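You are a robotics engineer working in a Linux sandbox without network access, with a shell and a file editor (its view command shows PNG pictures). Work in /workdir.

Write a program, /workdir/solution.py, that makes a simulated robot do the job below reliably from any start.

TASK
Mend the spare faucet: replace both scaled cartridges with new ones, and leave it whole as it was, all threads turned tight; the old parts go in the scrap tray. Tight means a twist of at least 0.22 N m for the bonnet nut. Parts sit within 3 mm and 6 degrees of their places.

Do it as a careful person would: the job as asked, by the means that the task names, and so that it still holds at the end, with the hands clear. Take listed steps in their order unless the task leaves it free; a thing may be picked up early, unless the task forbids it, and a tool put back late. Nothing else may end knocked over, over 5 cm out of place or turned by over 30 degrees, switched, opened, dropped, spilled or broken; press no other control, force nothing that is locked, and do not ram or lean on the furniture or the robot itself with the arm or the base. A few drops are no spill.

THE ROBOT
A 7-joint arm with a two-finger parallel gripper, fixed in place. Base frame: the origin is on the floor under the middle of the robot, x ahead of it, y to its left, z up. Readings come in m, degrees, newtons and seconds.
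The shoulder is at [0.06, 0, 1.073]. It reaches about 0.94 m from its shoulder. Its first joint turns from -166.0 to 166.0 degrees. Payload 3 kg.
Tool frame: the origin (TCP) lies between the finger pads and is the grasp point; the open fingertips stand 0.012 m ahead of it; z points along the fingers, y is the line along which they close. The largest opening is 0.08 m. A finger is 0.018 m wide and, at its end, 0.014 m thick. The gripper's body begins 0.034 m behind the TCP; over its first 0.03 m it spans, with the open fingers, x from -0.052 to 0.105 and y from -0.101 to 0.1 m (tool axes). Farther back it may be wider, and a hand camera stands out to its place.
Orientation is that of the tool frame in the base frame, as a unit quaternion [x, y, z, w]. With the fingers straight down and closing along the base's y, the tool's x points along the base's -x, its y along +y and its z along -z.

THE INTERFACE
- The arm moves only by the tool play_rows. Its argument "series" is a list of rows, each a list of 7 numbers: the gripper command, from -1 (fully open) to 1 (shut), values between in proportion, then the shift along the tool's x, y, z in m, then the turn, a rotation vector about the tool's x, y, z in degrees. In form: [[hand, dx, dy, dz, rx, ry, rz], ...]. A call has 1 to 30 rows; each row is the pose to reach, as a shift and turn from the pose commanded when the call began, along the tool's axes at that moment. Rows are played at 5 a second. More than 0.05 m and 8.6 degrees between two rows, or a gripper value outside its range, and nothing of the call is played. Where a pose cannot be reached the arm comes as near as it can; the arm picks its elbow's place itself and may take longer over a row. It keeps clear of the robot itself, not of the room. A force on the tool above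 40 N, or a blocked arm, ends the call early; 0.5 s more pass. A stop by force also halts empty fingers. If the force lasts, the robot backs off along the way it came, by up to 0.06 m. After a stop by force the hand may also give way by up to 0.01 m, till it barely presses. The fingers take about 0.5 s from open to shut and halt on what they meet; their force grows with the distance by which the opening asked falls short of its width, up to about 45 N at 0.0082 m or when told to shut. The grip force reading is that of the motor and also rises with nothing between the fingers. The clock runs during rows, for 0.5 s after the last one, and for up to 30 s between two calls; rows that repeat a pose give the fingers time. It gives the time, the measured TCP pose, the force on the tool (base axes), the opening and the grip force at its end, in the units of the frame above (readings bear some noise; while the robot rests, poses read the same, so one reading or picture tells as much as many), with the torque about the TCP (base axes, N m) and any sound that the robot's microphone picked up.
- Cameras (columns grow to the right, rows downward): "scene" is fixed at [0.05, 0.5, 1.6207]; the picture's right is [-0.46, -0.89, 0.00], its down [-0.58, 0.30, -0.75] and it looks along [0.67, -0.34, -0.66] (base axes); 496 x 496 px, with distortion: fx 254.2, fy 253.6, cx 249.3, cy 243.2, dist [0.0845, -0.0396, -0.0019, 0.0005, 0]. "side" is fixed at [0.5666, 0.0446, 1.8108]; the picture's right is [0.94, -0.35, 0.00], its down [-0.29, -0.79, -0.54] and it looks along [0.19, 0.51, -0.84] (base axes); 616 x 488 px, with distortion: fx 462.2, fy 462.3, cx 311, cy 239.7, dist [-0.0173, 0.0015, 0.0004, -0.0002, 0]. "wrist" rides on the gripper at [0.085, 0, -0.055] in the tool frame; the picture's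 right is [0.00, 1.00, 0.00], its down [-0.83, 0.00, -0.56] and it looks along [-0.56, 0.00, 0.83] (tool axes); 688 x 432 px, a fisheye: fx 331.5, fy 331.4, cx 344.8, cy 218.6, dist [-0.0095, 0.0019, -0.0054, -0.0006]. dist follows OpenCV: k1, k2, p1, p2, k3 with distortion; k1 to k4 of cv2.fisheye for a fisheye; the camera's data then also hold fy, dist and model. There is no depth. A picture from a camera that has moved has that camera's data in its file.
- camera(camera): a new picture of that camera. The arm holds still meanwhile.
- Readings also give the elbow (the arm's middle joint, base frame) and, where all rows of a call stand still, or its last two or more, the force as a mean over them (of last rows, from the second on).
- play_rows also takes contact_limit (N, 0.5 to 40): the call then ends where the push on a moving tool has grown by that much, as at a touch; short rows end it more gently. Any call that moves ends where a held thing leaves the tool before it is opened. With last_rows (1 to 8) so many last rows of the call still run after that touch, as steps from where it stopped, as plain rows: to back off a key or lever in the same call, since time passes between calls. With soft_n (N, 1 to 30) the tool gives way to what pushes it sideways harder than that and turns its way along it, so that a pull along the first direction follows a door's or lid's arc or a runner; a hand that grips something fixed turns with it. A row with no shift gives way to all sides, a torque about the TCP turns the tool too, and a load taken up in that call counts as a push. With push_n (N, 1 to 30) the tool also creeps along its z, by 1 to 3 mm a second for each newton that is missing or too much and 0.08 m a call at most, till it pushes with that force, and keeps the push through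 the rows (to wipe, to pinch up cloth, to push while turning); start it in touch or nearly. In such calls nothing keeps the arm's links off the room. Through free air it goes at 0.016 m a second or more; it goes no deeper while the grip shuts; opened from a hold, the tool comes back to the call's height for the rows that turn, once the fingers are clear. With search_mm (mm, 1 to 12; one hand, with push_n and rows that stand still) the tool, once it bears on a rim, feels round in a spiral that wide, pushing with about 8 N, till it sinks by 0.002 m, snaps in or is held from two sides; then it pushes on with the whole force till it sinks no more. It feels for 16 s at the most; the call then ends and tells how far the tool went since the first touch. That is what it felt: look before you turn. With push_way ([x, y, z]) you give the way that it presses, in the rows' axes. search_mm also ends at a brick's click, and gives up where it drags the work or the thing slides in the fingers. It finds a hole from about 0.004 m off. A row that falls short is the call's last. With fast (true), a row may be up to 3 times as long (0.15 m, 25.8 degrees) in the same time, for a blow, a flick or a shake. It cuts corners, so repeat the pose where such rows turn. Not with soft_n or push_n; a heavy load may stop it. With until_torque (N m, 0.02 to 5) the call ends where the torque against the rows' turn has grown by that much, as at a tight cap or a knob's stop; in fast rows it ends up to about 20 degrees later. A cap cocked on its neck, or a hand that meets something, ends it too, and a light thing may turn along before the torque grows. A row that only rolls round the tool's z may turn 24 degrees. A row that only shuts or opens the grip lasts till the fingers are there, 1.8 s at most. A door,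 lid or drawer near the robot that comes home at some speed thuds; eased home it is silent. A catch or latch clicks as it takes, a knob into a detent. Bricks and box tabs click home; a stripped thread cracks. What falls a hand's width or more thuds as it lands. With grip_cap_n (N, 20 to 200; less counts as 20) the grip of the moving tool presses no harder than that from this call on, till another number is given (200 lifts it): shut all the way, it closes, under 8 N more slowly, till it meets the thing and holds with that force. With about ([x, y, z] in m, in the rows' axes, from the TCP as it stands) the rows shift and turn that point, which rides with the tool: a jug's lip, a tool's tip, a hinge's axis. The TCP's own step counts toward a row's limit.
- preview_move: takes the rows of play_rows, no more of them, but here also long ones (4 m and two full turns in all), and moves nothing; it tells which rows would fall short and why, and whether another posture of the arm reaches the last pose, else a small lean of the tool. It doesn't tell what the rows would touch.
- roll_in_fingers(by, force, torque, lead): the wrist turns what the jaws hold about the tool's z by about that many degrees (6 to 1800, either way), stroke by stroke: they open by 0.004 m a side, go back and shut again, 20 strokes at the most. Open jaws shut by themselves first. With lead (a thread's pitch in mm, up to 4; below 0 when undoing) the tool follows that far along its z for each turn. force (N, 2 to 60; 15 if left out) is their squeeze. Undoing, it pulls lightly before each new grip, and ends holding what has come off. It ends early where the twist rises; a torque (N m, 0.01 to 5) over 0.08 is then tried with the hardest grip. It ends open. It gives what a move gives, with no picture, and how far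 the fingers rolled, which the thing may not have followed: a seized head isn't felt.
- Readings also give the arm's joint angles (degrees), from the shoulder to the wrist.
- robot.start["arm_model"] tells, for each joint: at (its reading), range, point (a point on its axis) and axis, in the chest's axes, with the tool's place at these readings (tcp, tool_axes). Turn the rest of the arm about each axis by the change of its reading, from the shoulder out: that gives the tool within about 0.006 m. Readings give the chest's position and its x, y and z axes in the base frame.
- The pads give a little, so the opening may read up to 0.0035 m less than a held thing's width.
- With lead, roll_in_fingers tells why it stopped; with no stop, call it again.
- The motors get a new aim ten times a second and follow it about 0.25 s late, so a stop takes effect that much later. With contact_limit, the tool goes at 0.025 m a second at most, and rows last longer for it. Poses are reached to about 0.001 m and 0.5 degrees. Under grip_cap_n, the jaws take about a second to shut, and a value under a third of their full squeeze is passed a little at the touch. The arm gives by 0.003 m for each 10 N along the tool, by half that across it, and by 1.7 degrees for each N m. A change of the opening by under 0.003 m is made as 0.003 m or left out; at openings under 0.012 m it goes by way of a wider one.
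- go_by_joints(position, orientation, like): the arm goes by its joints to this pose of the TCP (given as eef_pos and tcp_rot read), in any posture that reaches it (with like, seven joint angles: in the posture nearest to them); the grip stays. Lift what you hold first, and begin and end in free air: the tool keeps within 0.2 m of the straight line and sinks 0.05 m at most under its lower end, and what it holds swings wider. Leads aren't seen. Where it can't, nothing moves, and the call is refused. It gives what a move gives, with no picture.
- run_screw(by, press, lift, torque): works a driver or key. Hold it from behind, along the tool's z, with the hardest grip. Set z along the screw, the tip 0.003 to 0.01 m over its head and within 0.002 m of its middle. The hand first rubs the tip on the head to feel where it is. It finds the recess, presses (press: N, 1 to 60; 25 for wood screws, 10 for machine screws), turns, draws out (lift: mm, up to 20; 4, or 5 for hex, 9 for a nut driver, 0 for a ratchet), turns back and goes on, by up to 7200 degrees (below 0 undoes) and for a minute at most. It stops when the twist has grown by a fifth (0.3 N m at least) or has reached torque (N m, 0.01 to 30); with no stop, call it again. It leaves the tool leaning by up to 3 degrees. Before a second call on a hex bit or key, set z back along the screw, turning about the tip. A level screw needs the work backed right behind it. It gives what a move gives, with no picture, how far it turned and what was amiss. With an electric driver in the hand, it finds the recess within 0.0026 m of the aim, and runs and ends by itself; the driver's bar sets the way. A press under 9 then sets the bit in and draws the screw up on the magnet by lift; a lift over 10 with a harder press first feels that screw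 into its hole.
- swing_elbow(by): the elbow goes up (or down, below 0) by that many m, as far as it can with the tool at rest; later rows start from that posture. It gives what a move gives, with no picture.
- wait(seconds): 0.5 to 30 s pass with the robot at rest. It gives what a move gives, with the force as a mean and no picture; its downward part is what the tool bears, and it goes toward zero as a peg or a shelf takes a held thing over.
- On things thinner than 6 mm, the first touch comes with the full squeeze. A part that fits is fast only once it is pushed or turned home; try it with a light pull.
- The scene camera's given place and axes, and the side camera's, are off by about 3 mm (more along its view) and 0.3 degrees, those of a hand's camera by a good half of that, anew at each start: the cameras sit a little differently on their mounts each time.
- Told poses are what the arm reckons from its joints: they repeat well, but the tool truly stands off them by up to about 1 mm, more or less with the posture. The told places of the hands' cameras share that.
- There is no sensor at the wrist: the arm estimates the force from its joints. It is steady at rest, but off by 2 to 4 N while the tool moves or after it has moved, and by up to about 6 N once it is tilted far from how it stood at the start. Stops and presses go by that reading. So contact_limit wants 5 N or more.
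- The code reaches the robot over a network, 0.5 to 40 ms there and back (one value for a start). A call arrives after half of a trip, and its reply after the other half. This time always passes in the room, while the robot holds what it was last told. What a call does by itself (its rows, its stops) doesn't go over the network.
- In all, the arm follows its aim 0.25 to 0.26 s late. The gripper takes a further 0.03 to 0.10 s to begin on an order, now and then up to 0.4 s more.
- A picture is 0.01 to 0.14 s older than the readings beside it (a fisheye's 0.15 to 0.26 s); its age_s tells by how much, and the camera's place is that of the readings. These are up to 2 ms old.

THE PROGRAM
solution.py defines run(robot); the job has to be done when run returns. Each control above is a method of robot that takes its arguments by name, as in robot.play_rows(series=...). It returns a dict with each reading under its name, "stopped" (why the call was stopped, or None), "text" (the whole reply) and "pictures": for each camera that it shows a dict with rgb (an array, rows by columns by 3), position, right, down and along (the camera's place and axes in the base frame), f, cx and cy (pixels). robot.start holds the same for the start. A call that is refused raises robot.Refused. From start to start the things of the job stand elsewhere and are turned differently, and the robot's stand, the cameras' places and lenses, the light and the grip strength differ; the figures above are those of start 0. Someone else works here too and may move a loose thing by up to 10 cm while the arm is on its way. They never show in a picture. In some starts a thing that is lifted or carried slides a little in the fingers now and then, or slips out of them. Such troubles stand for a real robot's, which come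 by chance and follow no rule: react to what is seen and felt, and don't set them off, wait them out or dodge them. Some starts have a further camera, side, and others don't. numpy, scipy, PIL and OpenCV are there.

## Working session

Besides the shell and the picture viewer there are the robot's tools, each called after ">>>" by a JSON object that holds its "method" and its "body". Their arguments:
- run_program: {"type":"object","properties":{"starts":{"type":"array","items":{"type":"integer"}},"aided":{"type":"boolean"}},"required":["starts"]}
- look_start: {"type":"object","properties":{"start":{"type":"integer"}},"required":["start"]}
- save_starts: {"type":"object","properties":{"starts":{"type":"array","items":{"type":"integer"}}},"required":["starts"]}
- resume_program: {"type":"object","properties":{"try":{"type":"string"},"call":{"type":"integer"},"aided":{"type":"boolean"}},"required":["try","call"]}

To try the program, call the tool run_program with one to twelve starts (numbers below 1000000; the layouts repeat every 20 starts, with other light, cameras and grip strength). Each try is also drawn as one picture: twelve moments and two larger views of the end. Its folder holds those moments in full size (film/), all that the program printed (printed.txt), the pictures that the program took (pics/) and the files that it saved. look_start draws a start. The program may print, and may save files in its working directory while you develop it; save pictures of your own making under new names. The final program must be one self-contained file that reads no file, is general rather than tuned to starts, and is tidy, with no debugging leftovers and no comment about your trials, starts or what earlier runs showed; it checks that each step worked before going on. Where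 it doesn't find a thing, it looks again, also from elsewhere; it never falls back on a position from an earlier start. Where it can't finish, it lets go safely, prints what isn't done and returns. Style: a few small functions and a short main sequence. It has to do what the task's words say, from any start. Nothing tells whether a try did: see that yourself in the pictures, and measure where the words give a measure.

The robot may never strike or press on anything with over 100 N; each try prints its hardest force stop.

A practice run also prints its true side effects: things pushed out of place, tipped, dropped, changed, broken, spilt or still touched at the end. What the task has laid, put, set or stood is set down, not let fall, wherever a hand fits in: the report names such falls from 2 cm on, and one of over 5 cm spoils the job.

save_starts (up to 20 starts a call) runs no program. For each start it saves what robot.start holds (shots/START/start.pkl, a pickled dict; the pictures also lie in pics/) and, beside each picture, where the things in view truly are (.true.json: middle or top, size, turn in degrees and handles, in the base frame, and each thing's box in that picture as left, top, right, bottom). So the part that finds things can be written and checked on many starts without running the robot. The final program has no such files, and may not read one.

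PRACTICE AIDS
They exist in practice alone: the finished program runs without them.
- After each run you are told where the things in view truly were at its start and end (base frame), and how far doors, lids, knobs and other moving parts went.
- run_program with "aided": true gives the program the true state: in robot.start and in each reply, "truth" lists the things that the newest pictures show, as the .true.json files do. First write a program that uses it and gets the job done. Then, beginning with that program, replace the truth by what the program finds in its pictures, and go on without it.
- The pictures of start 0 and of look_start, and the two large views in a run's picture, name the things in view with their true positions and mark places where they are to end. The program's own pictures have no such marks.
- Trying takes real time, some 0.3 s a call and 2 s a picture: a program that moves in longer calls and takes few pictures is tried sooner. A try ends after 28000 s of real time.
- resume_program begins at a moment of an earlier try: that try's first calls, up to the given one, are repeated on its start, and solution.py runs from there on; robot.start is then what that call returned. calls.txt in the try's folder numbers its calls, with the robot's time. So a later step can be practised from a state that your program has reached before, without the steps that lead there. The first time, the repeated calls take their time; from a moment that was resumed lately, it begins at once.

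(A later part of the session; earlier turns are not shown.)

```bash
cd /workdir && cat src/h_fitter.py
```

```text
# ----------------------------------------------------------------- handling

class Fitter:
    """Takes parts, carries them and puts them down or on."""

    def __init__(self, arm, bench):
        self.arm, self.bench, self.hold = arm, bench, None

    @property
    def carrying(self):
        return self.hold is not None and self.hold.part not in self.bench.parts and self.arm.width > 0.004

    def travel(self, pose):
        """Go to a pose, slowly and feeling the way if that is narrow or the hand holds a stray part."""
        load, step = (self.hold.points(), 0.015) if self.hold else (np.zeros((0, 3)), 0.03)
        path, hazard = self.bench.route(self.arm.pose, within_reach(pose), self.arm.width, load)
        guard = {"contact_limit": 20} if hazard > 0.05 or self.hold and self.hold.part.astray else {}
        self.arm.move(*path, step=step, **guard)

    def hover_height(self, foot):
        return max(part.bar[3] for part in self.bench.stack(foot)) + HOVER

    def locate(self, part, view):
        """Correct the pose of a part and of those stacked with it; tells whether it was about right."""
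        stack = self.bench.stack(part.foot)
        seen = stack[0] if part.shape.slender else part     # a cartridge can lean in its valve
        reach = 0.03 if part.shape in (SLEEVE, *TRIMS) else 0.015
        pose, match = fit(self.bench.look_of(seen), [view], seen.pose, reach)
        shift = pose - seen.pose
        say('see', seen.shape.name, pose, 'moved', shift[:2] * 1000, 'match', match, terr(part.shape, pose[:3]))
        share = 0.7 if part.astray and np.linalg.norm(shift[:2]) < 0.002 else 1     # a stray part may be half hidden
        if match < share * seen.shape.match or lacks_cap(seen.shape, [view], pose):
            raise Trouble(f"the {part.shape.name} is not where it should be")
        for other in stack:
            other.foot, other.heading = other.foot + shift[:3], other.heading + shift[3]
        return np.linalg.norm(shift[:2]) < 0.005 and abs(shift[3]) < 6

    def grasp(self, part, yaw=None):
        """Look at a part from close by, and shut the fingers on it."""
        arm, shape = self.arm, part.shape
        SPY.tag = 'grasp ' + shape.name  # DBG
        for _ in range(3):
            grip = part.foot + shape.grip * MM * UP
            pose, room = self.bench.grip_for(part) if yaw is None else (np.r_[grip, yaw, 0], TIGHT)
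            say('grip', shape.name, pose, room, 'part', part.pose)
            if not room:
                raise Trouble(f"the hand has no room at the {shape.name}")
            arm.grip(part.opening(pose[3]))
            self.travel(np.r_[pose[:2], self.hover_height(part.foot), pose[3:]])
            before = part.pose
            if self.locate(part, arm.look()):
                break
        pose = pose + part.pose - before
        arm.settle(np.r_[pose[:2], arm.at[2] - 0.008, pose[3:]])
        if not any(arm.sink_to(pose, 8) < 0.0035 for _ in range(2)):
            raise Trouble(f"the fingers did not get down to the {shape.name}")
        arm.grip(0)
        if arm.width < min(shape.width * MM, shape.length) - 0.004:
            raise Trouble(f"the fingers missed the {shape.name}")
        if arm.width > part.opening(pose[3]) - GAPE + (0.006 if part.tilt or shape.slender else 0.0015):
            raise Trouble(f"the fingers caught more than the {shape.name}")
        self.hold, part.yaw = Hold(part, arm.pose, arm.width), pose[3]

    def check_hold(self):
        """See that the part is still in the fingers, and how; gives the picture."""
        if not self.carrying:
            raise Trouble("the part slipped out of the fingers")
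        if abs(self.arm.width - self.hold.width) > 0.0025:
            self.hold.width = self.arm.width
            raise Trouble("the part has shifted in the fingers")
        view = self.arm.look()
        say('nominal', self.hold.middle * 1000, self.hold.lean, terr(self.hold.shape, self.arm.at + self.arm.axes @ self.hold.middle - self.hold.shape.length / 2 * UP))
        self.hold.correct(view, self.arm.pose)
        return view

    def unscrew(self, nut):
        """Undo the nut stroke by stroke, until it follows a light pull."""
        arm = self.arm
        yaw, angle = self.bench.stroke_for(nut.foot)
        say('stroke', yaw, angle)
        self.grasp(nut, yaw)
        SPY.tag = 'unscrew'  # DBG
        for turned in range(angle, 1800, angle):
            arm.roll(-angle, -angle * PITCH, step=7 if turned == angle else 22)
            if turned > THREAD - 80:
                height = arm.at[2]
                arm.roll(0, -0.004)
                if arm.at[2] > height + 0.003:
                    return
                arm.roll(0, 0.004)
            arm.regrip(angle)
        raise Trouble("the nut does not come off")

    def work_loose(self, cartridge):
        """Twist a cartridge to and fro while drawing it up, so that its seals let go before the faucet lifts."""
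        arm = self.arm
        yaw, angle = self.bench.stroke_for(cartridge.foot)
        self.grasp(cartridge, yaw)
        SPY.tag = 'loosen'  # DBG
        self.hold.doubtful = cartridge.shape is NEW     # it only comes out again if it went in askew
        clear, half = arm.at[2] + 0.019, min(angle / 2, 22)
        for _ in range(8):
            turns = np.array([half, 2 * half, half, 0] * 4)
            arm.move(np.r_[arm.at, yaw, 0])
            arm.play([[0, 0, 0, -0.0006 * i, 0, 0, -turn] for i, turn in enumerate(turns, 1)], contact_limit=10)
            if arm.at[2] > clear:
                return
        raise Trouble(f"the {cartridge.shape.name} is stuck")

    def take(self, part):
        """Get a part off its place and draw it straight up, clear of what it sat on."""
        arm, fitted = self.arm, self.bench.fitted(part)
        if fitted and part.shape is NUT:
            self.unscrew(part)
        elif fitted and part.shape.slender:
            self.work_loose(part)
        else:
            self.grasp(part)
        SPY.tag = 'lift ' + part.shape.name  # DBG
        if all(arm.go(arm.pose + pull * RISE, contact_limit=35) or arm.reply["wrist_force"][2] < -10
               for pull in (0.012, 0.005)):
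            arm.go(arm.pose - 0.017 * RISE, contact_limit=30)
            raise Trouble(f"the {part.shape.name} is stuck")
        self.bench.parts.remove(part)
        self.draw_up(part.foot)
        self.check_hold()

    def draw_up(self, place):
        """Raise the held part straight up, clear of a place and of what stands on it."""
        pose = self.arm.pose
        top = max([place[2] + 0.018, *[other.bar[3] for other in self.bench.stack(place)]])
        height = self.hold.over(np.r_[pose[:2], top + 0.014, pose[3:]])[2]
        self.arm.move(np.r_[pose[:2], max(height, pose[2]), pose[3:]], step=0.015)

    def lower(self, spot, force, beyond=0.008):
        """Go down until the held part bears, or a little beyond a spot; gives how far it is above the spot."""
        arm, pose = self.arm, self.hold.over(spot)
        lowest = np.r_[pose[:2], max(pose[2] - beyond, self.bench.floor + lowest_grip(pose[4]) - 0.006), pose[3:]]
        arm.settle(np.r_[pose[:2], arm.at[2] - 0.012, pose[3:]])
        for _ in range(3):
            before = arm.at[2]
            arm.sink_to(lowest, force)
            if arm.at[2] < pose[2] + 0.003 or arm.at[2] > before - 0.001 or arm.reply["wrist_force"][2] > force / 2:
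                break
        say('gap', (arm.at - pose[:3]) * 1000)
        return arm.at[2] - pose[2]

    def release(self, foot, tilt=0):
        """Let the held part go, and draw the hand up off it."""
        arm, part = self.arm, self.hold.part
        arm.grip(self.hold.opening)
        part.turned += arm.yaw - part.yaw
        part.foot, part.heading, part.tilt = foot, arm.yaw + self.hold.swivel + 180 * (tilt < 0), abs(tilt)
        self.hold, part.yaw, part.missed, part.astray = None, arm.yaw, (), False
        self.bench.parts.append(part)
        arm.move(np.r_[arm.at[:2], self.hover_height(foot), arm.yaw, arm.lean], step=0.015)

    def set_down(self, free, near):
        """Set the held part on a free place; tries elsewhere unless it bears at the counter's height."""
        hold, gaps = self.hold, []
        SPY.tag = 'set ' + hold.shape.name  # DBG
        for _ in range(4):
            spot = self.bench.spot_for(hold, free, near, self.arm.yaw)
            self.travel(hold.over(spot) + (HOVER + 0.005) * RISE)
            self.check_hold()
            tilt, spot[4], tip = hold.setting()
            gap = self.lower(spot, 5, 0.04)
            slid = any(abs(gap - other) < 0.002 for other in gaps)      # it bears as early in another place
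            if self.arm.reply["stopped"] and (gap < 0.006 or slid):
                self.release(spot[:3] + hold.shape.drift(tilt, tip) * pointing(spot[3], 90), tilt)
                return self.locate(hold.part, self.arm.look())
            gaps.append(gap)
            self.arm.move(hold.over(spot) + 0.06 * RISE)
            free = free & (np.linalg.norm(PLACES - spot[:2], axis=2) > 0.025)
        raise Trouble(f"the {hold.shape.name} does not get down to the counter")

    def park(self, valve):
        """Set the held part down close by; the nut, which rolls easily, away from the counter's edge."""
        near = np.r_[(self.arm.at if self.hold.doubtful else valve.foot)[:2], self.bench.floor]
        self.set_down(self.bench.free(self.bench.parts), near + 0.07 * self.bench.back * (self.hold.shape is NUT))

    def right(self, valve, suits):
        """Set the held part down and take it again, until it is upright at a lean of the hand that suits."""
        part = self.hold.part
        for _ in range(7):
            if not self.hold.doubtful and suits(self.hold.lean):
                return
            self.park(valve)
            self.take(part)
        raise Trouble(f"the {part.shape.name} does not come upright")

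    def scrap(self, valve):
        """Stand the held part in the tray, after a look that the tray is still there."""
        bench = self.bench
        self.right(valve, lambda lean: abs(lean) < 17)
        SPY.tag = 'tray'  # DBG
        inside = (depth_inside(bench.tray) > 0.006) & (relief([part.bar for part in bench.parts]) == 0)
        middle = np.r_[PLACES[bench.tray].mean(0), bench.floor + TRAY_FLOOR]
        spot = bench.spot_for(self.hold, inside, middle, self.arm.yaw)
        self.travel(self.hold.over(spot) + 0.085 * RISE)
        if not bench.shows_tray(self.check_hold(), spot):
            raise Trouble("the scrap tray is not where it was")
        self.set_down(inside, middle)

    def seat_on(self, valve):
        return np.r_[valve.foot[:2], self.bench.floor + self.hold.shape.seat * MM]

    def offer(self, valve, yaw, force, play):
        """Bring the held part over a valve and lower it on, until it is within some play of its seat."""
        arm, hold = self.arm, self.hold
        SPY.tag = 'offer ' + hold.shape.name  # DBG
        for nudge in [0] if hold.shape in TRIMS else [0, 0, 0.002, -0.002]:     # a miss pushes a knob off its sleeve
            for _ in range(3):
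                self.travel(hold.over(np.r_[valve.foot[:2], self.hover_height(valve.foot), yaw, hold.lean]))
                if self.locate(self.bench.stack(valve.foot)[-1], self.check_hold()):
                    break
            if hold.doubtful:
                raise Trouble(f"the {hold.shape.name} has slid in the fingers")
            spot = np.r_[self.seat_on(valve) + nudge * hand_axes(yaw)[:, 0], yaw, hold.lean]
            gap = self.lower(spot, force)
            if play < gap < 0.014 and abs(hold.lean) < 2:
                arm.feel_in()
                say('felt', (arm.pose - hold.over(spot))[:3] * 1000)
                gap = arm.at[2] - hold.over(spot)[2] - 0.002    # it may hang a little lower than it seems to
            if gap < play:
                return
            arm.move(np.r_[arm.at[:2], hold.over(spot)[2] + 0.05, arm.yaw, arm.lean])
        raise Trouble(f"the {hold.shape.name} does not go on")

    def push_on(self, valve):
        """Set the held part on a valve, turned as it was at the start, and press it home with the fingertips."""
        def grip(lean):
            return self.bench.grip_for(Part(shape, seat, yaw=part.yaw - part.turned), [lean])
        arm, part, shape, seat = self.arm, self.hold.part, self.hold.shape, self.seat_on(valve)
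        self.right(valve, lambda lean: abs(lean) < 2 or abs(lean) < 32 and grip(lean)[1] >= FAIR)
        pose, _ = grip(self.hold.lean)
        self.offer(valve, pose[3], 8, 0.0205 if shape is NEW else 0.004)
        SPY.tag = 'push'  # DBG
        home = self.hold.over(np.r_[seat, pose[3:]])[2]
        if shape is NEW:
            arm.press(arm.at[2] - home, 22)
        self.release(self.seat_on(valve) + max(arm.at[2] - home, 0) * UP)
        if shape is SLEEVE:
            return
        if abs(arm.lean) > 2:
            self.travel(np.r_[part.foot[:2], self.hover_height(part.foot), self.bench.grip_for(part, [0])[0][3:]])
        length = shape.length + (0 if shape is NEW else 0.0022)
        for force, play in ((25, 0.0012), (29, 0.0012), (29, 0.0025)):      # heights vary with the arm's posture
            proud = feel_top(arm, part.foot + length * UP, force) - length - seat[2]
            say('top', shape.name, proud)
            part.foot = np.r_[part.foot[:2], seat[2] + max(proud, 0)]
            if -0.003 < proud < play:
                return
        raise Trouble(f"the {shape.name} is not home")

    def wind_up(self, idle, last_yaw):
        """Turn on in small steps, past a corner if the fingers slip; tells whether the nut bore the full twist."""
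        arm, twists = self.arm, [0]
        while len(twists) < 18 and arm.yaw > last_yaw:
            arm.roll(2)
            twists.append(arm.reply["moment"][2] - idle)
            if np.mean(twists[-2:]) > FULL_TWIST or twists[-1] > 1.4 * FULL_TWIST:
                say('wind', idle, np.array(twists[1:]), 'tight')
                arm.roll(-1)
                return True
        say('wind', idle, np.array(twists[1:]))
        return False

    def screw_on(self, valve):
        """Set the held nut on its thread, run it down and tighten it."""
        arm = self.arm
        self.right(valve, lambda lean: abs(lean) < 2)
        yaw, angle = self.bench.stroke_for(valve.foot)
        self.offer(valve, yaw + angle, 6, 0.0075)
        SPY.tag = 'screw'  # DBG
        turned, tight, idle = 0, False, []
        while not tight and turned < 1800:
            if turned:
                height = self.seat_on(valve)[2] + NUT.grip * MM + max(THREAD - turned, 0) * PITCH
                arm.regrip(arm.yaw - yaw - angle, np.clip(arm.at[2] - height - 0.001, 0, 0.003))
            idle.append(arm.reply["moment"][2])
            start, near = arm.yaw, turned + angle > THREAD - 100
            turn = start - yaw - 8 * near
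            stopped = arm.roll(turn, turn * PITCH, step=5 if near else 22, until_torque=0.25 if near else 0.45)
            tight = stopped and self.wind_up(np.median(idle), yaw)
            turned += max(start - arm.yaw, 1)
        say('turned', turned, arm.reply['moment'])
        self.release(self.seat_on(valve))
        if not tight or turned < THREAD - 360:
            raise Trouble("the nut did not run down its thread")

    # ------------------------------------------------------- after a trouble

    def let_go(self, valve):
        """Get the hand free: park what it carries, or open it and draw it up."""
        arm = self.arm
        if self.carrying:
            at_valve = np.linalg.norm((arm.at - valve.foot)[:2]) < 0.03
            self.draw_up(valve.foot if at_valve else np.r_[arm.at[:2], self.bench.floor])
            return self.park(valve)
        self.hold = None
        arm.grip(max(arm.opening, arm.width + GAPE))
        arm.move(arm.pose + 0.04 * RISE, step=0.015)

    def unstack(self, trim, valve):
        """Set a knob beside its sleeve, as it may no longer be in the middle of it; unless the two stick together."""
        arm, bench = self.arm, self.bench
        sleeve, knob = trim.split()
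        bench.parts.remove(trim)
        bench.parts += [sleeve, knob]
        self.take(knob)
        view, lift = arm.look(), arm.at[2] - knob.foot[2] - KNOB.grip * MM
        standing = fit(SLEEVE, [view], sleeve.pose, 0.02)[1]
        hanging = fit(SLEEVE, [view], sleeve.pose + lift * RISE, 0.008)[1]
        say('unstack', standing, hanging)
        if hanging < max(standing, SLEEVE.match):
            return self.park(valve)
        self.lower(np.r_[knob.foot, arm.yaw, arm.lean], 5)
        self.release(knob.foot)
        bench.parts[-2:], trim.pieces = [trim], ()

    def make_room(self, part, valve):
        """Set aside what is in the way of a stray part, or draw that into the open with the fingertips."""
        arm, bench = self.arm, self.bench
        for other in bench.in_the_way(part):
            self.shift(other, self.park, valve)
        if bench.fitted(part) or bench.grip_for(part)[1] >= (TIGHT if part.misses_at(part.foot) else SCANT):
            return
        start, end, room = bench.drag_for(part)
        say('drag', start, end, room)
        SPY.tag = 'drag'  # DBG
        if room:
            arm.grip(0)
            self.travel(start + HOVER * RISE)
            arm.sink_to(start + 0.004 * RISE, 6)
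            arm.press(0.008, 6)
            arm.go(np.r_[end[:2], arm.at[2], end[3:]], step=0.003, push_n=7, push_way=(-UP @ arm.axes).tolist())
            part.foot = part.foot + (arm.at - start[:3]) * (1 - UP)
            arm.move(arm.pose + HOVER * RISE)

    def keep_knob(self):
        """Take note that the sleeve has slipped out from under its knob, which the fingers have caught."""
        sleeve, knob = self.hold.part.split()
        self.bench.parts.append(sleeve)
        knob.foot = self.arm.at - np.clip(self.arm.at[2] - knob.foot[2], 0.016, 0.03) * UP
        self.hold = Hold(knob, self.arm.pose, self.arm.width)

    def find(self, part, views, earlier, valve):
        """Put a missing part on the chart where the pictures show it; tells whether they do."""
        bench = self.bench
        pose = bench.whereabouts(part, views, earlier, valve)
        if pose is None:
            return False
        rests = np.array([HOLDER_FLOOR, TRAY_FLOOR * bench.tray[cells(pose)], part.shape.seat * MM])
        levels = np.r_[bench.floor + rests, pose[2]]
        plays = [0.002 * (part.shape is NEW and not pose[4]), 0.006, 0.002, 1]
        part.foot = np.r_[pose[:2], levels[(np.abs(levels - pose[2]) < plays).argmax()]]
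        part.heading, part.tilt, part.astray = *pose[3:], True
        bench.parts.append(part)
        return True

    def recover(self, part, valve):
        """Get the hand free, look the bench over again and find the part, or its pieces."""
        arm, bench = self.arm, self.bench
        SPY.tag = 'recover'  # DBG
        toward = np.clip(arm.at - bench.stations[-1, :3], -0.1, 0.1) * [1, 1, 0]
        part.missed += (arm.pose,) * (part in bench.parts)
        if self.carrying and self.hold.shape in TRIMS and arm.width < KNOB.width * MM + 0.0012:
            self.keep_knob()
        self.let_go(valve)
        views = look_from(arm, bench.stations, self.travel)
        earlier = [View(picture, arm.mount) for picture in bench.pictures]
        bench.parts = [other for other in bench.parts if other not in (part, *part.pieces)]
        if part.shape in TRIMS and not part.pieces and not self.find(part, views, earlier, valve):
            part.split()
        missing = [lost for lost in part.pieces[::-1] or [part]
                   if lost not in bench.parts and not self.find(lost, views, earlier, valve)]
        if missing:
            some = np.flatnonzero(bench.room(bench.stations + upright(toward), 0.08, bench.parts) >= GOOD)
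            more = look_from(arm, bench.stations[some] + upright(toward), self.travel)
            missing = [lost for lost in missing if not self.find(lost, more, [earlier[i] for i in some], valve)]
        if missing:
            for piece in part.pieces:
                if piece.astray and piece not in missing:
                    self.shift(piece, self.park, valve)     # it may hide the other
            raise Trouble(f"the {missing[0].shape.name} is nowhere to be seen")
        bench.chart(views, surface_points(views[:HIGH]))
        if part.shape in TRIMS and not part.pieces:
            self.unstack(part, valve)

    def shift(self, part, put, valve):
        """Take a part and put it down or on; after a trouble, find it and try again."""
        for attempt in range(8):
            try:
                if attempt or not (part.pieces or part in self.bench.parts):
                    self.recover(part, valve)
                if part.pieces or part.shape is OLD and self.bench.tray[cells(part.foot)]:
                    break
                if part.astray:
                    self.make_room(part, valve)
                self.take(part)
                return put(valve)
            except Trouble as trouble:
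                say('TROUBLE', SPY.tag, trouble)
                print(f"Trouble with the {part.shape.name}: {trouble}.")
        else:
            raise Trouble(f"the {part.shape.name} could not be dealt with")
        for piece in part.pieces:
            self.shift(piece, put, valve)
```

```bash
cd /workdir && cat src/c_arm.py && cat src/g_survey.py && cat src/i_main.py && cat mock.py | head -80
```

```text
# ------------------------------------------------------------------ the arm

SHOULDER = np.array([0.06, 0.0, 1.073])
UPPER_ARM, FOREARM = 0.3266, 0.3928
FINGERTIP = 0.012
GIVE = 0.0004       # of the arm, for each newton
RISE = np.array([0.0, 0.0, 1.0, 0.0, 0.0])


def hand_axes(yaw, lean=0.0):
    """The tool's axes as columns. A positive lean raises the camera's side."""
    x, z = -pointing(yaw, lean + 90), -pointing(yaw, lean)
    return np.stack([x, np.cross(z, x), z], -1)


def bearing(at):
    return np.degrees(np.arctan2(at[..., 1], at[..., 0] - SHOULDER[0]))


def wrist(pose):
    """The wrist's place and the forearm's direction from it, with the elbow up."""
    fingers = hand_axes(pose[..., 3], pose[..., 4])[..., 2]
    joint = flange = pose[..., :3] - 0.207 * fingers
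    for _ in range(3):
        far = np.linalg.norm(SHOULDER - joint, axis=-1, keepdims=True)
        back = (SHOULDER - joint) / far
        rise = 0.21 + np.arccos(np.clip((far ** 2 + FOREARM ** 2 - UPPER_ARM ** 2) / (2 * FOREARM * far), -1, 1))
        back = np.cos(rise) * back + np.sin(rise) * square_to(UP, back)
        joint = flange + 0.088 * square_to(back, fingers)
    return joint, back


def slack(pose):
    """How much farther the arm could stretch at this pose."""
    return UPPER_ARM + FOREARM - 0.004 - np.linalg.norm(wrist(pose)[0] - SHOULDER, axis=-1)


def supple(pose):
    """Whether the wrist's joints allow this pose."""
    forearm = (hand_axes(pose[..., 3], pose[..., 4]) * wrist(pose)[1][..., None]).sum(-2)
    twist = (np.degrees(np.arctan2(forearm[..., 1], forearm[..., 0])) + 135) % 360 - 135
    return (np.abs(twist - 45) < 143) & (np.abs(pose[..., 3] - bearing(pose) - twist) < 85) & (forearm[..., 2] > -0.94)


def reachable(pose):
    return (slack(pose) > 0) & supple(pose)


def within_reach(pose):
    """The pose (x, y, z, yaw, lean), drawn in toward the shoulder as far as the arm needs."""
    pose = np.array(pose, float)
    while slack(pose) < 0:
        pose[:3] += 0.001 * square_to(SHOULDER - pose[:3], UP)
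    return pose


class Arm:
    """Moves of the hand to poses (x, y, z, yaw, lean), reckoned from its measured pose."""

    def __init__(self, robot):
        self.robot = robot
        self.opening = 0.08
        self.mount = np.zeros(6)
        self.note(robot.start)

    def note(self, reply):
        self.reply = reply
        self.at = np.array(reply["eef_pos"], float)
        self.axes = Rotation.from_quat(reply["tcp_rot"]).as_matrix()
        self.width = reply["grip_width"]
        self.lean = np.degrees(np.arctan2(self.axes[2, 0], -self.axes[2, 2]))
        lowest = bearing(self.at) - reply["joint angles"][6] - 180
        self.yaw = lowest + (np.degrees(np.arctan2(-self.axes[0, 1], self.axes[1, 1])) - lowest) % 360
        self.pose = np.r_[self.at, self.yaw, self.lean]

    def play(self, rows, **options):
        """Play rows of an opening, a shift and a turn; tells whether the call was stopped."""
        series = [[float(np.clip(1 - row[0] / 0.04, -1, 1)), *map(float, row[1:])] for row in rows]
        self.opening = rows[-1][0]
        self.note(self.robot.play_rows(series=series, **options))
        if "left the tool" in self.reply["text"]:
            raise Trouble("the part slipped out of the fingers")
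        return bool(self.reply["stopped"])

    def row(self, pose):
        turn = Rotation.from_matrix(self.axes.T @ hand_axes(*pose[3:]))
        return np.r_[self.opening, (pose[:3] - self.at) @ self.axes, turn.as_rotvec(degrees=True)]

    def go(self, *path, step=0.03, **options):
        """Follow straight lines through poses; tells whether a touch ended the move."""
        poses = []
        for start, end in zip((self.pose, *path), path):
            count = max(np.linalg.norm((end - start)[:3]) / step, np.linalg.norm((end - start)[3:]) / 7.5)
            if count > 0.02 or end is path[-1]:
                poses += [*map(within_reach, np.linspace(start, end, int(count) + 2)[1:])]
                poses += [poses[-1]] * (1 if end is path[-1] else 2)
        return any(self.play([*map(self.row, poses[i:i + 22])], **options) for i in range(0, len(poses), 22))

    def move(self, *path, **options):
        """A move through free air, which has to arrive."""
        for rest in (path, path[-1:]):
            if self.go(*rest, **options):
                break
            if np.linalg.norm(self.at - within_reach(path[-1])[:3]) < 0.004:
                return
        raise Trouble("the hand was held up on its way")

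    def settle(self, pose):
        """Go to a pose close by, exactly."""
        for _ in range(2):
            if (np.abs(self.pose - within_reach(pose)) > [0.0004, 0.0004, 0.003, 2, 0.8]).any():
                self.go(pose, contact_limit=12)

    def sink_to(self, pose, force):
        """Go down to a pose right below, or until the hand bears with a force; gives how far it is off."""
        self.go(np.r_[pose[:2], max(self.at[2] - 0.004, pose[2]), pose[3:]], pose, step=0.003, contact_limit=force)
        return np.abs(self.at - pose[:3]).max()

    def press(self, depth, force):
        """Go straight down by a depth, or until the hand bears with a force, and let the arm come to rest."""
        depths = np.linspace(0, depth + force * GIVE, 26)[1:]
        self.play([self.row(self.pose - depth * RISE) for depth in depths], contact_limit=force)
        self.grip(self.opening)

    def feel_in(self):
        """Feel round in a small spiral under a light push, until what is held sinks."""
        self.play([[self.opening, 0, 0, 0, 0, 0, 0]] * 2, push_n=7, search_mm=3)

    def grip(self, opening):
        self.play([[opening, 0, 0, 0, 0, 0, 0]])

    def roll(self, angle, sink=0.0, step=22, **options):
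        """Turn about the fingers' axis, clockwise from above, going down meanwhile."""
        rows = [[self.opening, 0, 0, share * sink, 0, 0, share * angle] for share in shares(angle, step)]
        return self.play(rows, **options)

    def regrip(self, angle, sink=0.0):
        """Let go, turn about the fingers' axis, and shut again."""
        turn = [[self.width + 0.009, 0, 0, share * sink, 0, 0, share * angle] for share in (0, *shares(angle, 22), 1)]
        self.play([*turn, [0, *turn[-1][1:]]])

    def look(self, camera="wrist"):
        picture = self.robot.camera(camera=camera)["pictures"][camera]
        return View(picture, self.mount) if camera == "wrist" else View(picture)


def shares(angle, step):
    return [*np.linspace(0, 1, int(abs(angle) / step) + 2)[1:], 1]


# --------------------------------------------------------------- the survey

# Along the faucet, behind it and above its knobs (m), and the yaw from square to it.
HIGH = 8
HIGH_VANTAGES = np.array([(a, -0.13 + 0.06 * (i % 2), 0.24, 0)
                          for i, a in enumerate(np.linspace(-0.22, 0.13, HIGH))])
LOW_VANTAGES = np.array([(0.02, -0.02, 0.1, 0), (-0.1, -0.02, 0.1, 90),
                         (-0.03, -0.02, 0.1, 180), (-0.03, -0.03, 0.1, 135)])


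def first_sight(arm):
    """Roughly where the knobs are; looks from other places until they show."""
    views = [View(picture) for picture in arm.robot.start["pictures"].values()]
    for turn in (35, 10, 60, -20, -50, None):
        feet, match = find_knobs(views)
        if match > 0.4:
            return feet
        if turn is not None:
            arm.move(np.r_[SHOULDER - 0.45 * hand_axes(turn)[:, 0] + 0.17 * UP, turn, 0])
            views = [arm.look(), arm.look("scene")]
    raise Trouble("the faucet is nowhere to be seen")


def stations_for(feet, vantages):
    along = unit(feet[1] - feet[0])
    back = np.cross(along, UP)
    yaw = np.degrees(np.arctan2(back[1], back[0]))
    return [within_reach(np.r_[feet.mean(0) + a * along + b * back + (KNOB_HEIGHT + height) * UP, yaw + turn, 0])
            for a, b, height, turn in vantages]


def look_from(arm, stations, move):
    """A picture from each station, reached by a given way of moving."""
    arm.grip(0.08)
    views = []
    for station in stations:
        move(station)
        views.append(arm.look())
    return views


def feel_top(arm, place, force=0):
    """Set the shut fingers on a place and press; gives the height at which they bear."""
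    arm.grip(0)
    hover = np.r_[place + (FINGERTIP + 0.012) * UP, arm.yaw, 0]
    arm.settle(hover)
    touched = arm.go(hover - 0.032 * RISE, contact_limit=6)
    if touched and force:
        arm.press(0.012, force)
    height = arm.at[2] - FINGERTIP
    arm.move(hover + 0.005 * RISE)
    if not touched:
        raise Trouble("the fingers felt nothing where a part should be")
    return height


def survey(arm, feet, shift):
    """Calibrate the wrist camera on the knobs and chart the counter."""
    high = stations_for(feet, HIGH_VANTAGES + shift)
    views = look_from(arm, high, arm.move)
    feet, match = find_knobs(views[3:6])
    if match < 0.4:
        raise Trouble("the knobs are not to be seen from close by")
    low = stations_for(feet, LOW_VANTAGES)
    views += look_from(arm, low, arm.move)
    _, feet = calibrate(views, feet)
    top = feet[0] + KNOB_HEIGHT * UP
    arm.move(np.r_[top + 0.04 * UP, arm.yaw, 0])
    arm.mount, feet = calibrate(views, feet, feel_top(arm, top) - KNOB_HEIGHT)
    say('mount', arm.mount * 1000, feet, match, terr(KNOBS[0], feet[0]), terr(KNOBS[1], feet[1]))
    bench = Bench(feet, np.array(high + low), views)  # DBG
    globals()['KEEP'] = dict(mount=arm.mount, feet=feet, stations=bench.stations, clutter=bench.clutter.astype(np.float16), bare=bench.bare, tray=bench.tray, new=[p.foot for p in bench.parts[8:]], panel=bench.panel.__dict__)  # DBG
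    return bench  # DBG
    return Bench(feet, np.array(high + low), views)


def get_bearings(arm):
    """Survey the bench, from other places if something does not show."""
    feet = first_sight(arm)
    for shift in ((0, 0, 0, 0), (0, -0.04, 0.03, 0), (-0.03, 0.05, 0.02, 0)):
        try:
            return survey(arm, feet, shift)
        except Trouble as trouble:
            print(f"Looking again: {trouble}.")
            arm.move(np.r_[arm.at[:2], feet[0, 2] + 0.2, arm.yaw, 0])
    raise Trouble("the things of the job were not all found")


# ------------------------------------------------------------------ the job

def mend(fitter, valve):
    """Replace the cartridge of one valve, and put that side together again."""
    _, old, nut, trim = fitter.bench.stack(valve.foot)
    fitter.shift(trim, fitter.park, valve)
    fitter.shift(nut, fitter.park, valve)
    fitter.shift(old, fitter.scrap, valve)
    *in_the_way, new = fitter.bench.spares_to_take(valve)
    for spare in in_the_way:
        fitter.shift(spare, fitter.park, valve)
    fitter.shift(new, fitter.push_on, valve)
    fitter.shift(nut, fitter.screw_on, valve)
    fitter.shift(trim, fitter.push_on, valve)


def stand_clear(arm):
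    """Set down whatever the fingers still hold, and draw the hand up."""
    if arm.opening == 0 and arm.width > 0.004:
        arm.go(arm.pose - 0.2 * RISE, contact_limit=6)
        arm.grip(arm.width + GAPE)
    arm.go(arm.pose + 0.06 * RISE, contact_limit=10)


def run(robot):
    arm, undone = Arm(robot), list(SIDES)
    try:
        fitter = Fitter(arm, get_bearings(arm))
        for valve in fitter.bench.valves[::-1]:
            mend(fitter, valve)
            undone.pop()
        print("Both cartridges are replaced.")
    except (Trouble, robot.Refused) as trouble:
        print(f"Not mended: the {' and the '.join(undone)} side, because {trouble}.")
    stand_clear(arm)
# offline dry run of the plan on saved benches, with a kinematic robot
import kit
from kit import *
from multiprocessing import Pool
class MArm(Arm):
    def __init__(s,pose): s.opening=s.width=0.08; s.set(pose); s.reply=dict(stopped='touch',wrist_force=[0,0,0],moment=[0,0,.7]); s.want=0.008
    def set(s,p): s.pose=np.array(p,float); s.at=s.pose[:3]; s.yaw,s.lean=s.pose[3:]; s.axes=hand_axes(s.yaw,s.lean)
    def go(s,*path,**k): s.set(within_reach(path[-1])); return False
    def grip(s,o): s.opening=o; s.width=o or s.want
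    def look(s): return None
    def press(s,*a): pass
    def roll(s,*a,**k): pass
class MFit(Fitter):
    def locate(s,p,v): return True
    def check_hold(s): pass
    def grasp(s,part,yaw=None): s.arm.want=min(part.shape.width*MM,part.shape.length); Fitter.grasp(s,part,yaw)
    def work_loose(s,c): s.grasp(c,s.bench.stroke_for(c.foot)[0])
    def lower(s,spot,force,b=0): s.arm.set(s.hold.over(spot)); return 0
    def unscrew(s,nut): y,a=s.bench.stroke_for(nut.foot); say('stroke',y,a); s.grasp(nut,y); s.arm.set(s.arm.pose+[0,0,0,a,0])
    def screw_on(s,valve): y,a=s.bench.stroke_for(valve.foot); say('stroke',y,a); s.offer(valve,y+a,6,1); s.release(s.seat_on(valve))
    def recover(s,*a): raise RuntimeError(LOG[-1])
kit.feel_top=lambda arm,top,f=0: top[2]
def job(s):
    cv2.setNumThreads(1); LOG.clear(); b=bench(s if '/' in s else f'v/bench{s}.pkl'); b.shows_tray=lambda *a:True; t=time.time()
    f=MFit(MArm(np.r_[b.valves[0].foot[:2],1.02,170,0]),b)
    try:
        for v in b.valves[::-1]: mend(f,v)
    except (Trouble,RuntimeError) as e: LOG.append(f'FAIL {e}')
    open(f'v/mock{s.split("/")[-2] if "/" in s else s}.txt','w').write('\n'.join(LOG))
    return s,'%.0fs'%(time.time()-t),' | '.join(re.sub(r'\s+',' ',l).replace(' cartridge','').replace('grip ','') for l in LOG if re.search(r'grip new|FAIL|hazard|spot new|\] [01]$',l))
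if __name__=='__main__':
    with Pool(2) as P:
        for r in P.imap(job,sys.argv[1:] or [str(i) for i in range(20)]): print(*r,flush=True)
```

```bash
cd /workdir && cat src/dbg.py && python3 lg.py 070_start574 'TROUBLE' | cut -c1-250 | head; grep -n TROUBLE runs/070_start574/log.txt | head -3 | cut -c1-200; grep -n TROUBLE runs/064_start561/log.txt | head -3 | cut -c1-200
```

```text
# ---- development harness
import pickle, time as _time, traceback
class Spy:
    def __init__(s, robot):
        s._r = robot; s.start = robot.start; s.Refused = robot.Refused; s.shots = []; s.tag = ''; s.truth = robot.start.get('truth', []); s.n = 0; s.last = robot.start
    def camera(s, camera):
        r = s._r.camera(camera=camera); s.n += 1; s.truth = r.get('truth', [])
        s.shots.append(dict(camera=camera, tag=s.tag, call=s.n, truth=s.truth, at=s.last['eef_pos'], rot=s.last['tcp_rot'], width=s.last['grip_width'], time=s.last['time']))
        return r
    def play_rows(s, **kw):
        r = s._r.play_rows(**kw); s.n += 1; s.last = r
        skip = ('stops so far','time','eef_pos','tcp_rot','wrist_force','moment','grip_width','gripper_force','joint','elbow','chest','mean force')
        extra = ' | '.join(l for l in r['text'].split('\n') if not l.startswith(skip))
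        extra = extra.replace("; the commanded pose now lies on the row's line, as far along as the tool got", '').replace('the force on the tool changed by as much as was asked', 'TOUCH')
        ax = Rotation.from_quat(r['tcp_rot']).as_matrix()
        s.log.write(f"{s.n} [{r['time']:.1f}] {s.tag} n={len(kw['series'])} { {k: v for k, v in kw.items() if k != 'series'} or ''} p={r['eef_pos']} yaw={np.degrees(np.arctan2(-ax[0,1], ax[1,1])):.1f} lean={np.degrees(np.arctan2(ax[2,0], -ax[2,2])):.1f} F={r['wrist_force']} Mz={r['moment'][2]} w={r['grip_width']} gf={r['gripper_force']} q4={r['joint angles'][3]} q7={r['joint angles'][6]} {extra}\n")
        return r
    def __getattr__(s, k):
        return getattr(s._r, k)
SPY = None
def say(*a):
    line = f"#{SPY.n} [{SPY.last['time']:.0f}] " + ' '.join(str(np.round(np.array(x, float), 4).tolist()) if isinstance(x, (np.ndarray, float, np.floating)) else str(x) for x in a)
    SPY.log.write('   ' + line + '\n'); SPY.log.flush()
def true(name):
    return [t for t in SPY.truth if name in t['name'] and 'centre' in t]
def terr(shape, foot):
    key = {'new cartridge': 'brass', 'valve body': 'XX'}.get(shape.name, shape.name)
    if 'and sleeve' in key: key = key[:-11]; foot = foot + 0.045 * UP
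    ts = true(key)
    if not ts: return ''
    h = .034 if 'knob' in key else shape.length
    t = min(ts, key=lambda t: np.linalg.norm(np.array(t['centre']) - foot))
    return f"ERR {np.round((foot + h / 2 * UP - t['centre']) * 1000, 1).tolist()} tilt {t.get('tilt')}"
_run = run
def run(robot):
    global SPY
    SPY = Spy(robot); SPY.log = open('log.txt', 'w'); t0 = _time.process_time()
    try: _run(SPY)
    except Exception: print(traceback.format_exc()[-420:]); SPY.log.write(traceback.format_exc())
    SPY.log.close(); pickle.dump(globals().get('KEEP'), open('keep.pkl', 'wb')); pickle.dump(SPY.shots, open('shots.pkl', 'wb')); print('cpu', round(_time.process_time() - t0))
#368 [689] TROUBLE push the hand was held up on its way
417:   #368 [689] TROUBLE push the hand was held up on its way
408:   #358 [664] TROUBLE push the hand was held up on its way
```

```bash
cd /workdir && sed -n 402,422p runs/070_start574/log.txt | cut -c1-330; echo; sed -n 398,412p runs/064_start561/log.txt | cut -c1-330
```

```text
355 [666.3] offer new cartridge n=12 {'contact_limit': 8} p=[0.6144, 0.3939, 0.9782] yaw=72.6 lean=-20.1 F=[0.1, -2.5, -2.3] Mz=0.16 w=0.008 gf=43.3 q4=108.6 q7=-41.0 stopped in row 7: TOUCH
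356 [668.2] offer new cartridge n=12 {'contact_limit': 8} p=[0.6149, 0.3933, 0.9769] yaw=72.0 lean=-20.4 F=[-0.8, -1.7, -0.1] Mz=0.14 w=0.008 gf=43.1 q4=108.8 q7=-41.0 stopped in row 7: TOUCH
   #356 [668] gap [0.355, -0.196, 13.3]
357 [673.7] push n=25 {'contact_limit': 22} p=[0.6152, 0.3931, 0.9637] yaw=72.0 lean=-20.2 F=[0.1, -2.1, 15.8] Mz=0.05 w=0.008 gf=42.9 q4=109.3 q7=-40.3 
358 [674.5] push n=1  p=[0.6152, 0.3931, 0.9637] yaw=72.0 lean=-20.2 F=[0.4, -2.1, 15.9] Mz=0.09 w=0.008 gf=43.5 q4=109.4 q7=-40.3 
359 [675.8] push n=1  p=[0.6152, 0.393, 0.9637] yaw=72.1 lean=-20.3 F=[-0.1, -3.1, 0.7] Mz=0.11 w=0.0209 gf=0.0 q4=109.5 q7=-40.4 
360 [677.2] push n=4  p=[0.6142, 0.3929, 0.9941] yaw=72.1 lean=-20.1 F=[-1.5, -2.7, -2.2] Mz=0.07 w=0.0209 gf=0.2 q4=108.1 q7=-41.1 
361 [678.1] push n=2  p=[0.6154, 0.3925, 1.0035] yaw=72.0 lean=-20.3 F=[-0.9, -2.7, -1.2] Mz=0.17 w=0.0209 gf=0.0 q4=107.8 q7=-40.9 
362 [679.6] push n=4  p=[0.6148, 0.3937, 1.0026] yaw=72.4 lean=0.1 F=[1.0, -1.6, -1.5] Mz=0.39 w=0.0209 gf=0.1 q4=91.4 q7=-29.4 
363 [680.6] push n=1  p=[0.6153, 0.3933, 1.0023] yaw=72.0 lean=0.1 F=[-0.7, -1.8, -0.5] Mz=0.28 w=0.0 gf=33.6 q4=91.3 q7=-29.1 
364 [681.5] push n=2 {'contact_limit': 12} p=[0.6143, 0.3927, 0.9995] yaw=72.0 lean=0.1 F=[-0.4, -1.0, 0.6] Mz=0.31 w=0.0 gf=33.1 q4=91.9 q7=-29.0 
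365 [683.0] push n=3 {'contact_limit': 6} p=[0.6141, 0.3935, 0.9866] yaw=72.0 lean=0.1 F=[-0.6, -1.1, 0.5] Mz=0.11 w=0.0 gf=33.5 q4=92.5 q7=-28.7 stopped in row 2: TOUCH
366 [687.2] push n=25 {'contact_limit': 25} p=[0.614, 0.3934, 0.9865] yaw=72.0 lean=-0.3 F=[0.5, -1.4, 2.1] Mz=0.19 w=0.0 gf=33.2 q4=93.1 q7=-28.6 stopped in row 18: TOUCH
367 [687.9] push n=1  p=[0.614, 0.3934, 0.9865] yaw=72.0 lean=-0.3 F=[0.0, -1.2, 2.4] Mz=0.17 w=0.0 gf=32.5 q4=93.2 q7=-28.6 
368 [688.7] push n=2  p=[0.6138, 0.3934, 0.9868] yaw=72.0 lean=-0.2 F=[-0.2, -0.7, -0.6] Mz=0.15 w=0.0 gf=0.1 q4=93.1 q7=-28.6 stopped in row 1: the force on the tool passed its limit at 40 N (the readings are from after the stop); the commanded pose is now the measured one
   #368 [689] TROUBLE push the hand was held up on its way
369 [689.4] recover n=1  p=[0.6137, 0.3933, 0.9866] yaw=72.0 lean=-0.2 F=[-0.9, -1.7, -1.6] Mz=0.17 w=0.0129 gf=0.1 q4=93.1 q7=-28.6 
370 [690.7] recover n=4  p=[0.6141, 0.3934, 1.0268] yaw=72.0 lean=-0.2 F=[-1.7, 0.1, -1.3] Mz=0.19 w=0.0129 gf=0.0 q4=90.4 q7=-29.4 
371 [691.9] recover n=1  p=[0.614, 0.3934, 1.0268] yaw=72.0 lean=-0.2 F=[-1.7, 0.2, -1.1] Mz=0.2 w=0.0794 gf=0.1 q4=90.3 q7=-29.4 
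372 [694.7] recover n=11  p=[0.5382, 0.22, 1.2251] yaw=17.2 lean=-0.1 F=[-0.7, -1.1, -1.7] Mz=0.24 w=0.0794 gf=0.0 q4=103.3 q7=5.8 
374 [696.5] recover n=4  p=[0.5798, 0.2854, 1.2242] yaw=17.2 lean=-0.0 F=[0.5, -2.8, -2.2] Mz=0.26 w=0.0794 gf=0.0 q4=88.2 q7=13.0 

349 [652.2] push n=4  p=[0.5568, 0.2819, 0.9938] yaw=118.3 lean=-25.4 F=[0.0, -2.2, -2.6] Mz=-0.24 w=0.0209 gf=0.0 q4=117.6 q7=-111.6 
350 [653.1] push n=2  p=[0.5582, 0.2804, 1.0019] yaw=118.3 lean=-25.9 F=[0.0, -1.9, -0.9] Mz=-0.01 w=0.0209 gf=0.1 q4=117.0 q7=-111.7 
351 [654.7] push n=5  p=[0.5562, 0.2823, 1.0027] yaw=118.4 lean=0.2 F=[1.1, -1.3, -0.1] Mz=0.09 w=0.0209 gf=0.0 q4=118.8 q7=-87.6 
352 [655.6] push n=1  p=[0.5562, 0.2822, 1.0027] yaw=118.4 lean=0.2 F=[1.1, -1.3, -0.1] Mz=0.1 w=0.0 gf=21.4 q4=118.8 q7=-87.6 
353 [656.5] push n=2 {'contact_limit': 12} p=[0.5556, 0.2808, 0.9981] yaw=118.4 lean=0.2 F=[0.2, -1.5, 0.4] Mz=0.03 w=0.0 gf=20.5 q4=119.3 q7=-87.6 
354 [657.4] push n=2 {'contact_limit': 12} p=[0.5564, 0.2823, 0.9982] yaw=118.4 lean=-0.3 F=[-0.4, -2.0, -0.3] Mz=0.07 w=0.0 gf=21.2 q4=119.1 q7=-88.0 
355 [658.8] push n=3 {'contact_limit': 6} p=[0.5562, 0.2822, 0.9866] yaw=118.4 lean=-0.2 F=[0.2, -0.5, 0.7] Mz=0.12 w=0.0 gf=21.4 q4=119.8 q7=-87.9 stopped in row 2: TOUCH
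356 [662.6] push n=25 {'contact_limit': 25} p=[0.5566, 0.2827, 0.9863] yaw=118.5 lean=-0.2 F=[0.2, -1.1, 2.6] Mz=0.18 w=0.0 gf=20.7 q4=119.6 q7=-87.7 stopped in row 16: TOUCH
357 [663.3] push n=1  p=[0.5555, 0.283, 0.9864] yaw=118.5 lean=-0.1 F=[0.5, -1.2, 3.5] Mz=0.08 w=0.0 gf=21.0 q4=119.8 q7=-87.6 
358 [664.0] push n=2  p=[0.5552, 0.283, 0.9867] yaw=118.5 lean=0.0 F=[2.0, -0.4, -0.4] Mz=-0.01 w=0.0 gf=0.1 q4=119.8 q7=-87.6 stopped in row 2: the force on the tool passed its limit at 40 N (the readings are from after the stop); the commanded pose is now the measured one
   #358 [664] TROUBLE push the hand was held up on its way
359 [664.9] recover n=1  p=[0.5553, 0.2831, 0.9862] yaw=118.5 lean=0.0 F=[0.6, -1.0, -0.2] Mz=-0.03 w=0.013 gf=0.0 q4=119.8 q7=-87.6 
360 [666.2] recover n=4  p=[0.5552, 0.2835, 1.027] yaw=118.5 lean=-0.1 F=[0.5, -1.0, 0.2] Mz=-0.06 w=0.013 gf=0.0 q4=117.3 q7=-87.9 
361 [667.3] recover n=1  p=[0.5552, 0.2835, 1.0269] yaw=118.5 lean=-0.1 F=[0.5, -0.9, 0.3] Mz=-0.08 w=0.0797 gf=0.1 q4=117.3 q7=-87.9 
362 [671.5] recover n=18  p=[0.4057, 0.1544, 1.2268] yaw=-8.6 lean=-0.2 F=[-0.4, -0.7, 0.0] Mz=-0.13 w=0.0797 gf=0.1 q4=127.0 q7=25.9 
```

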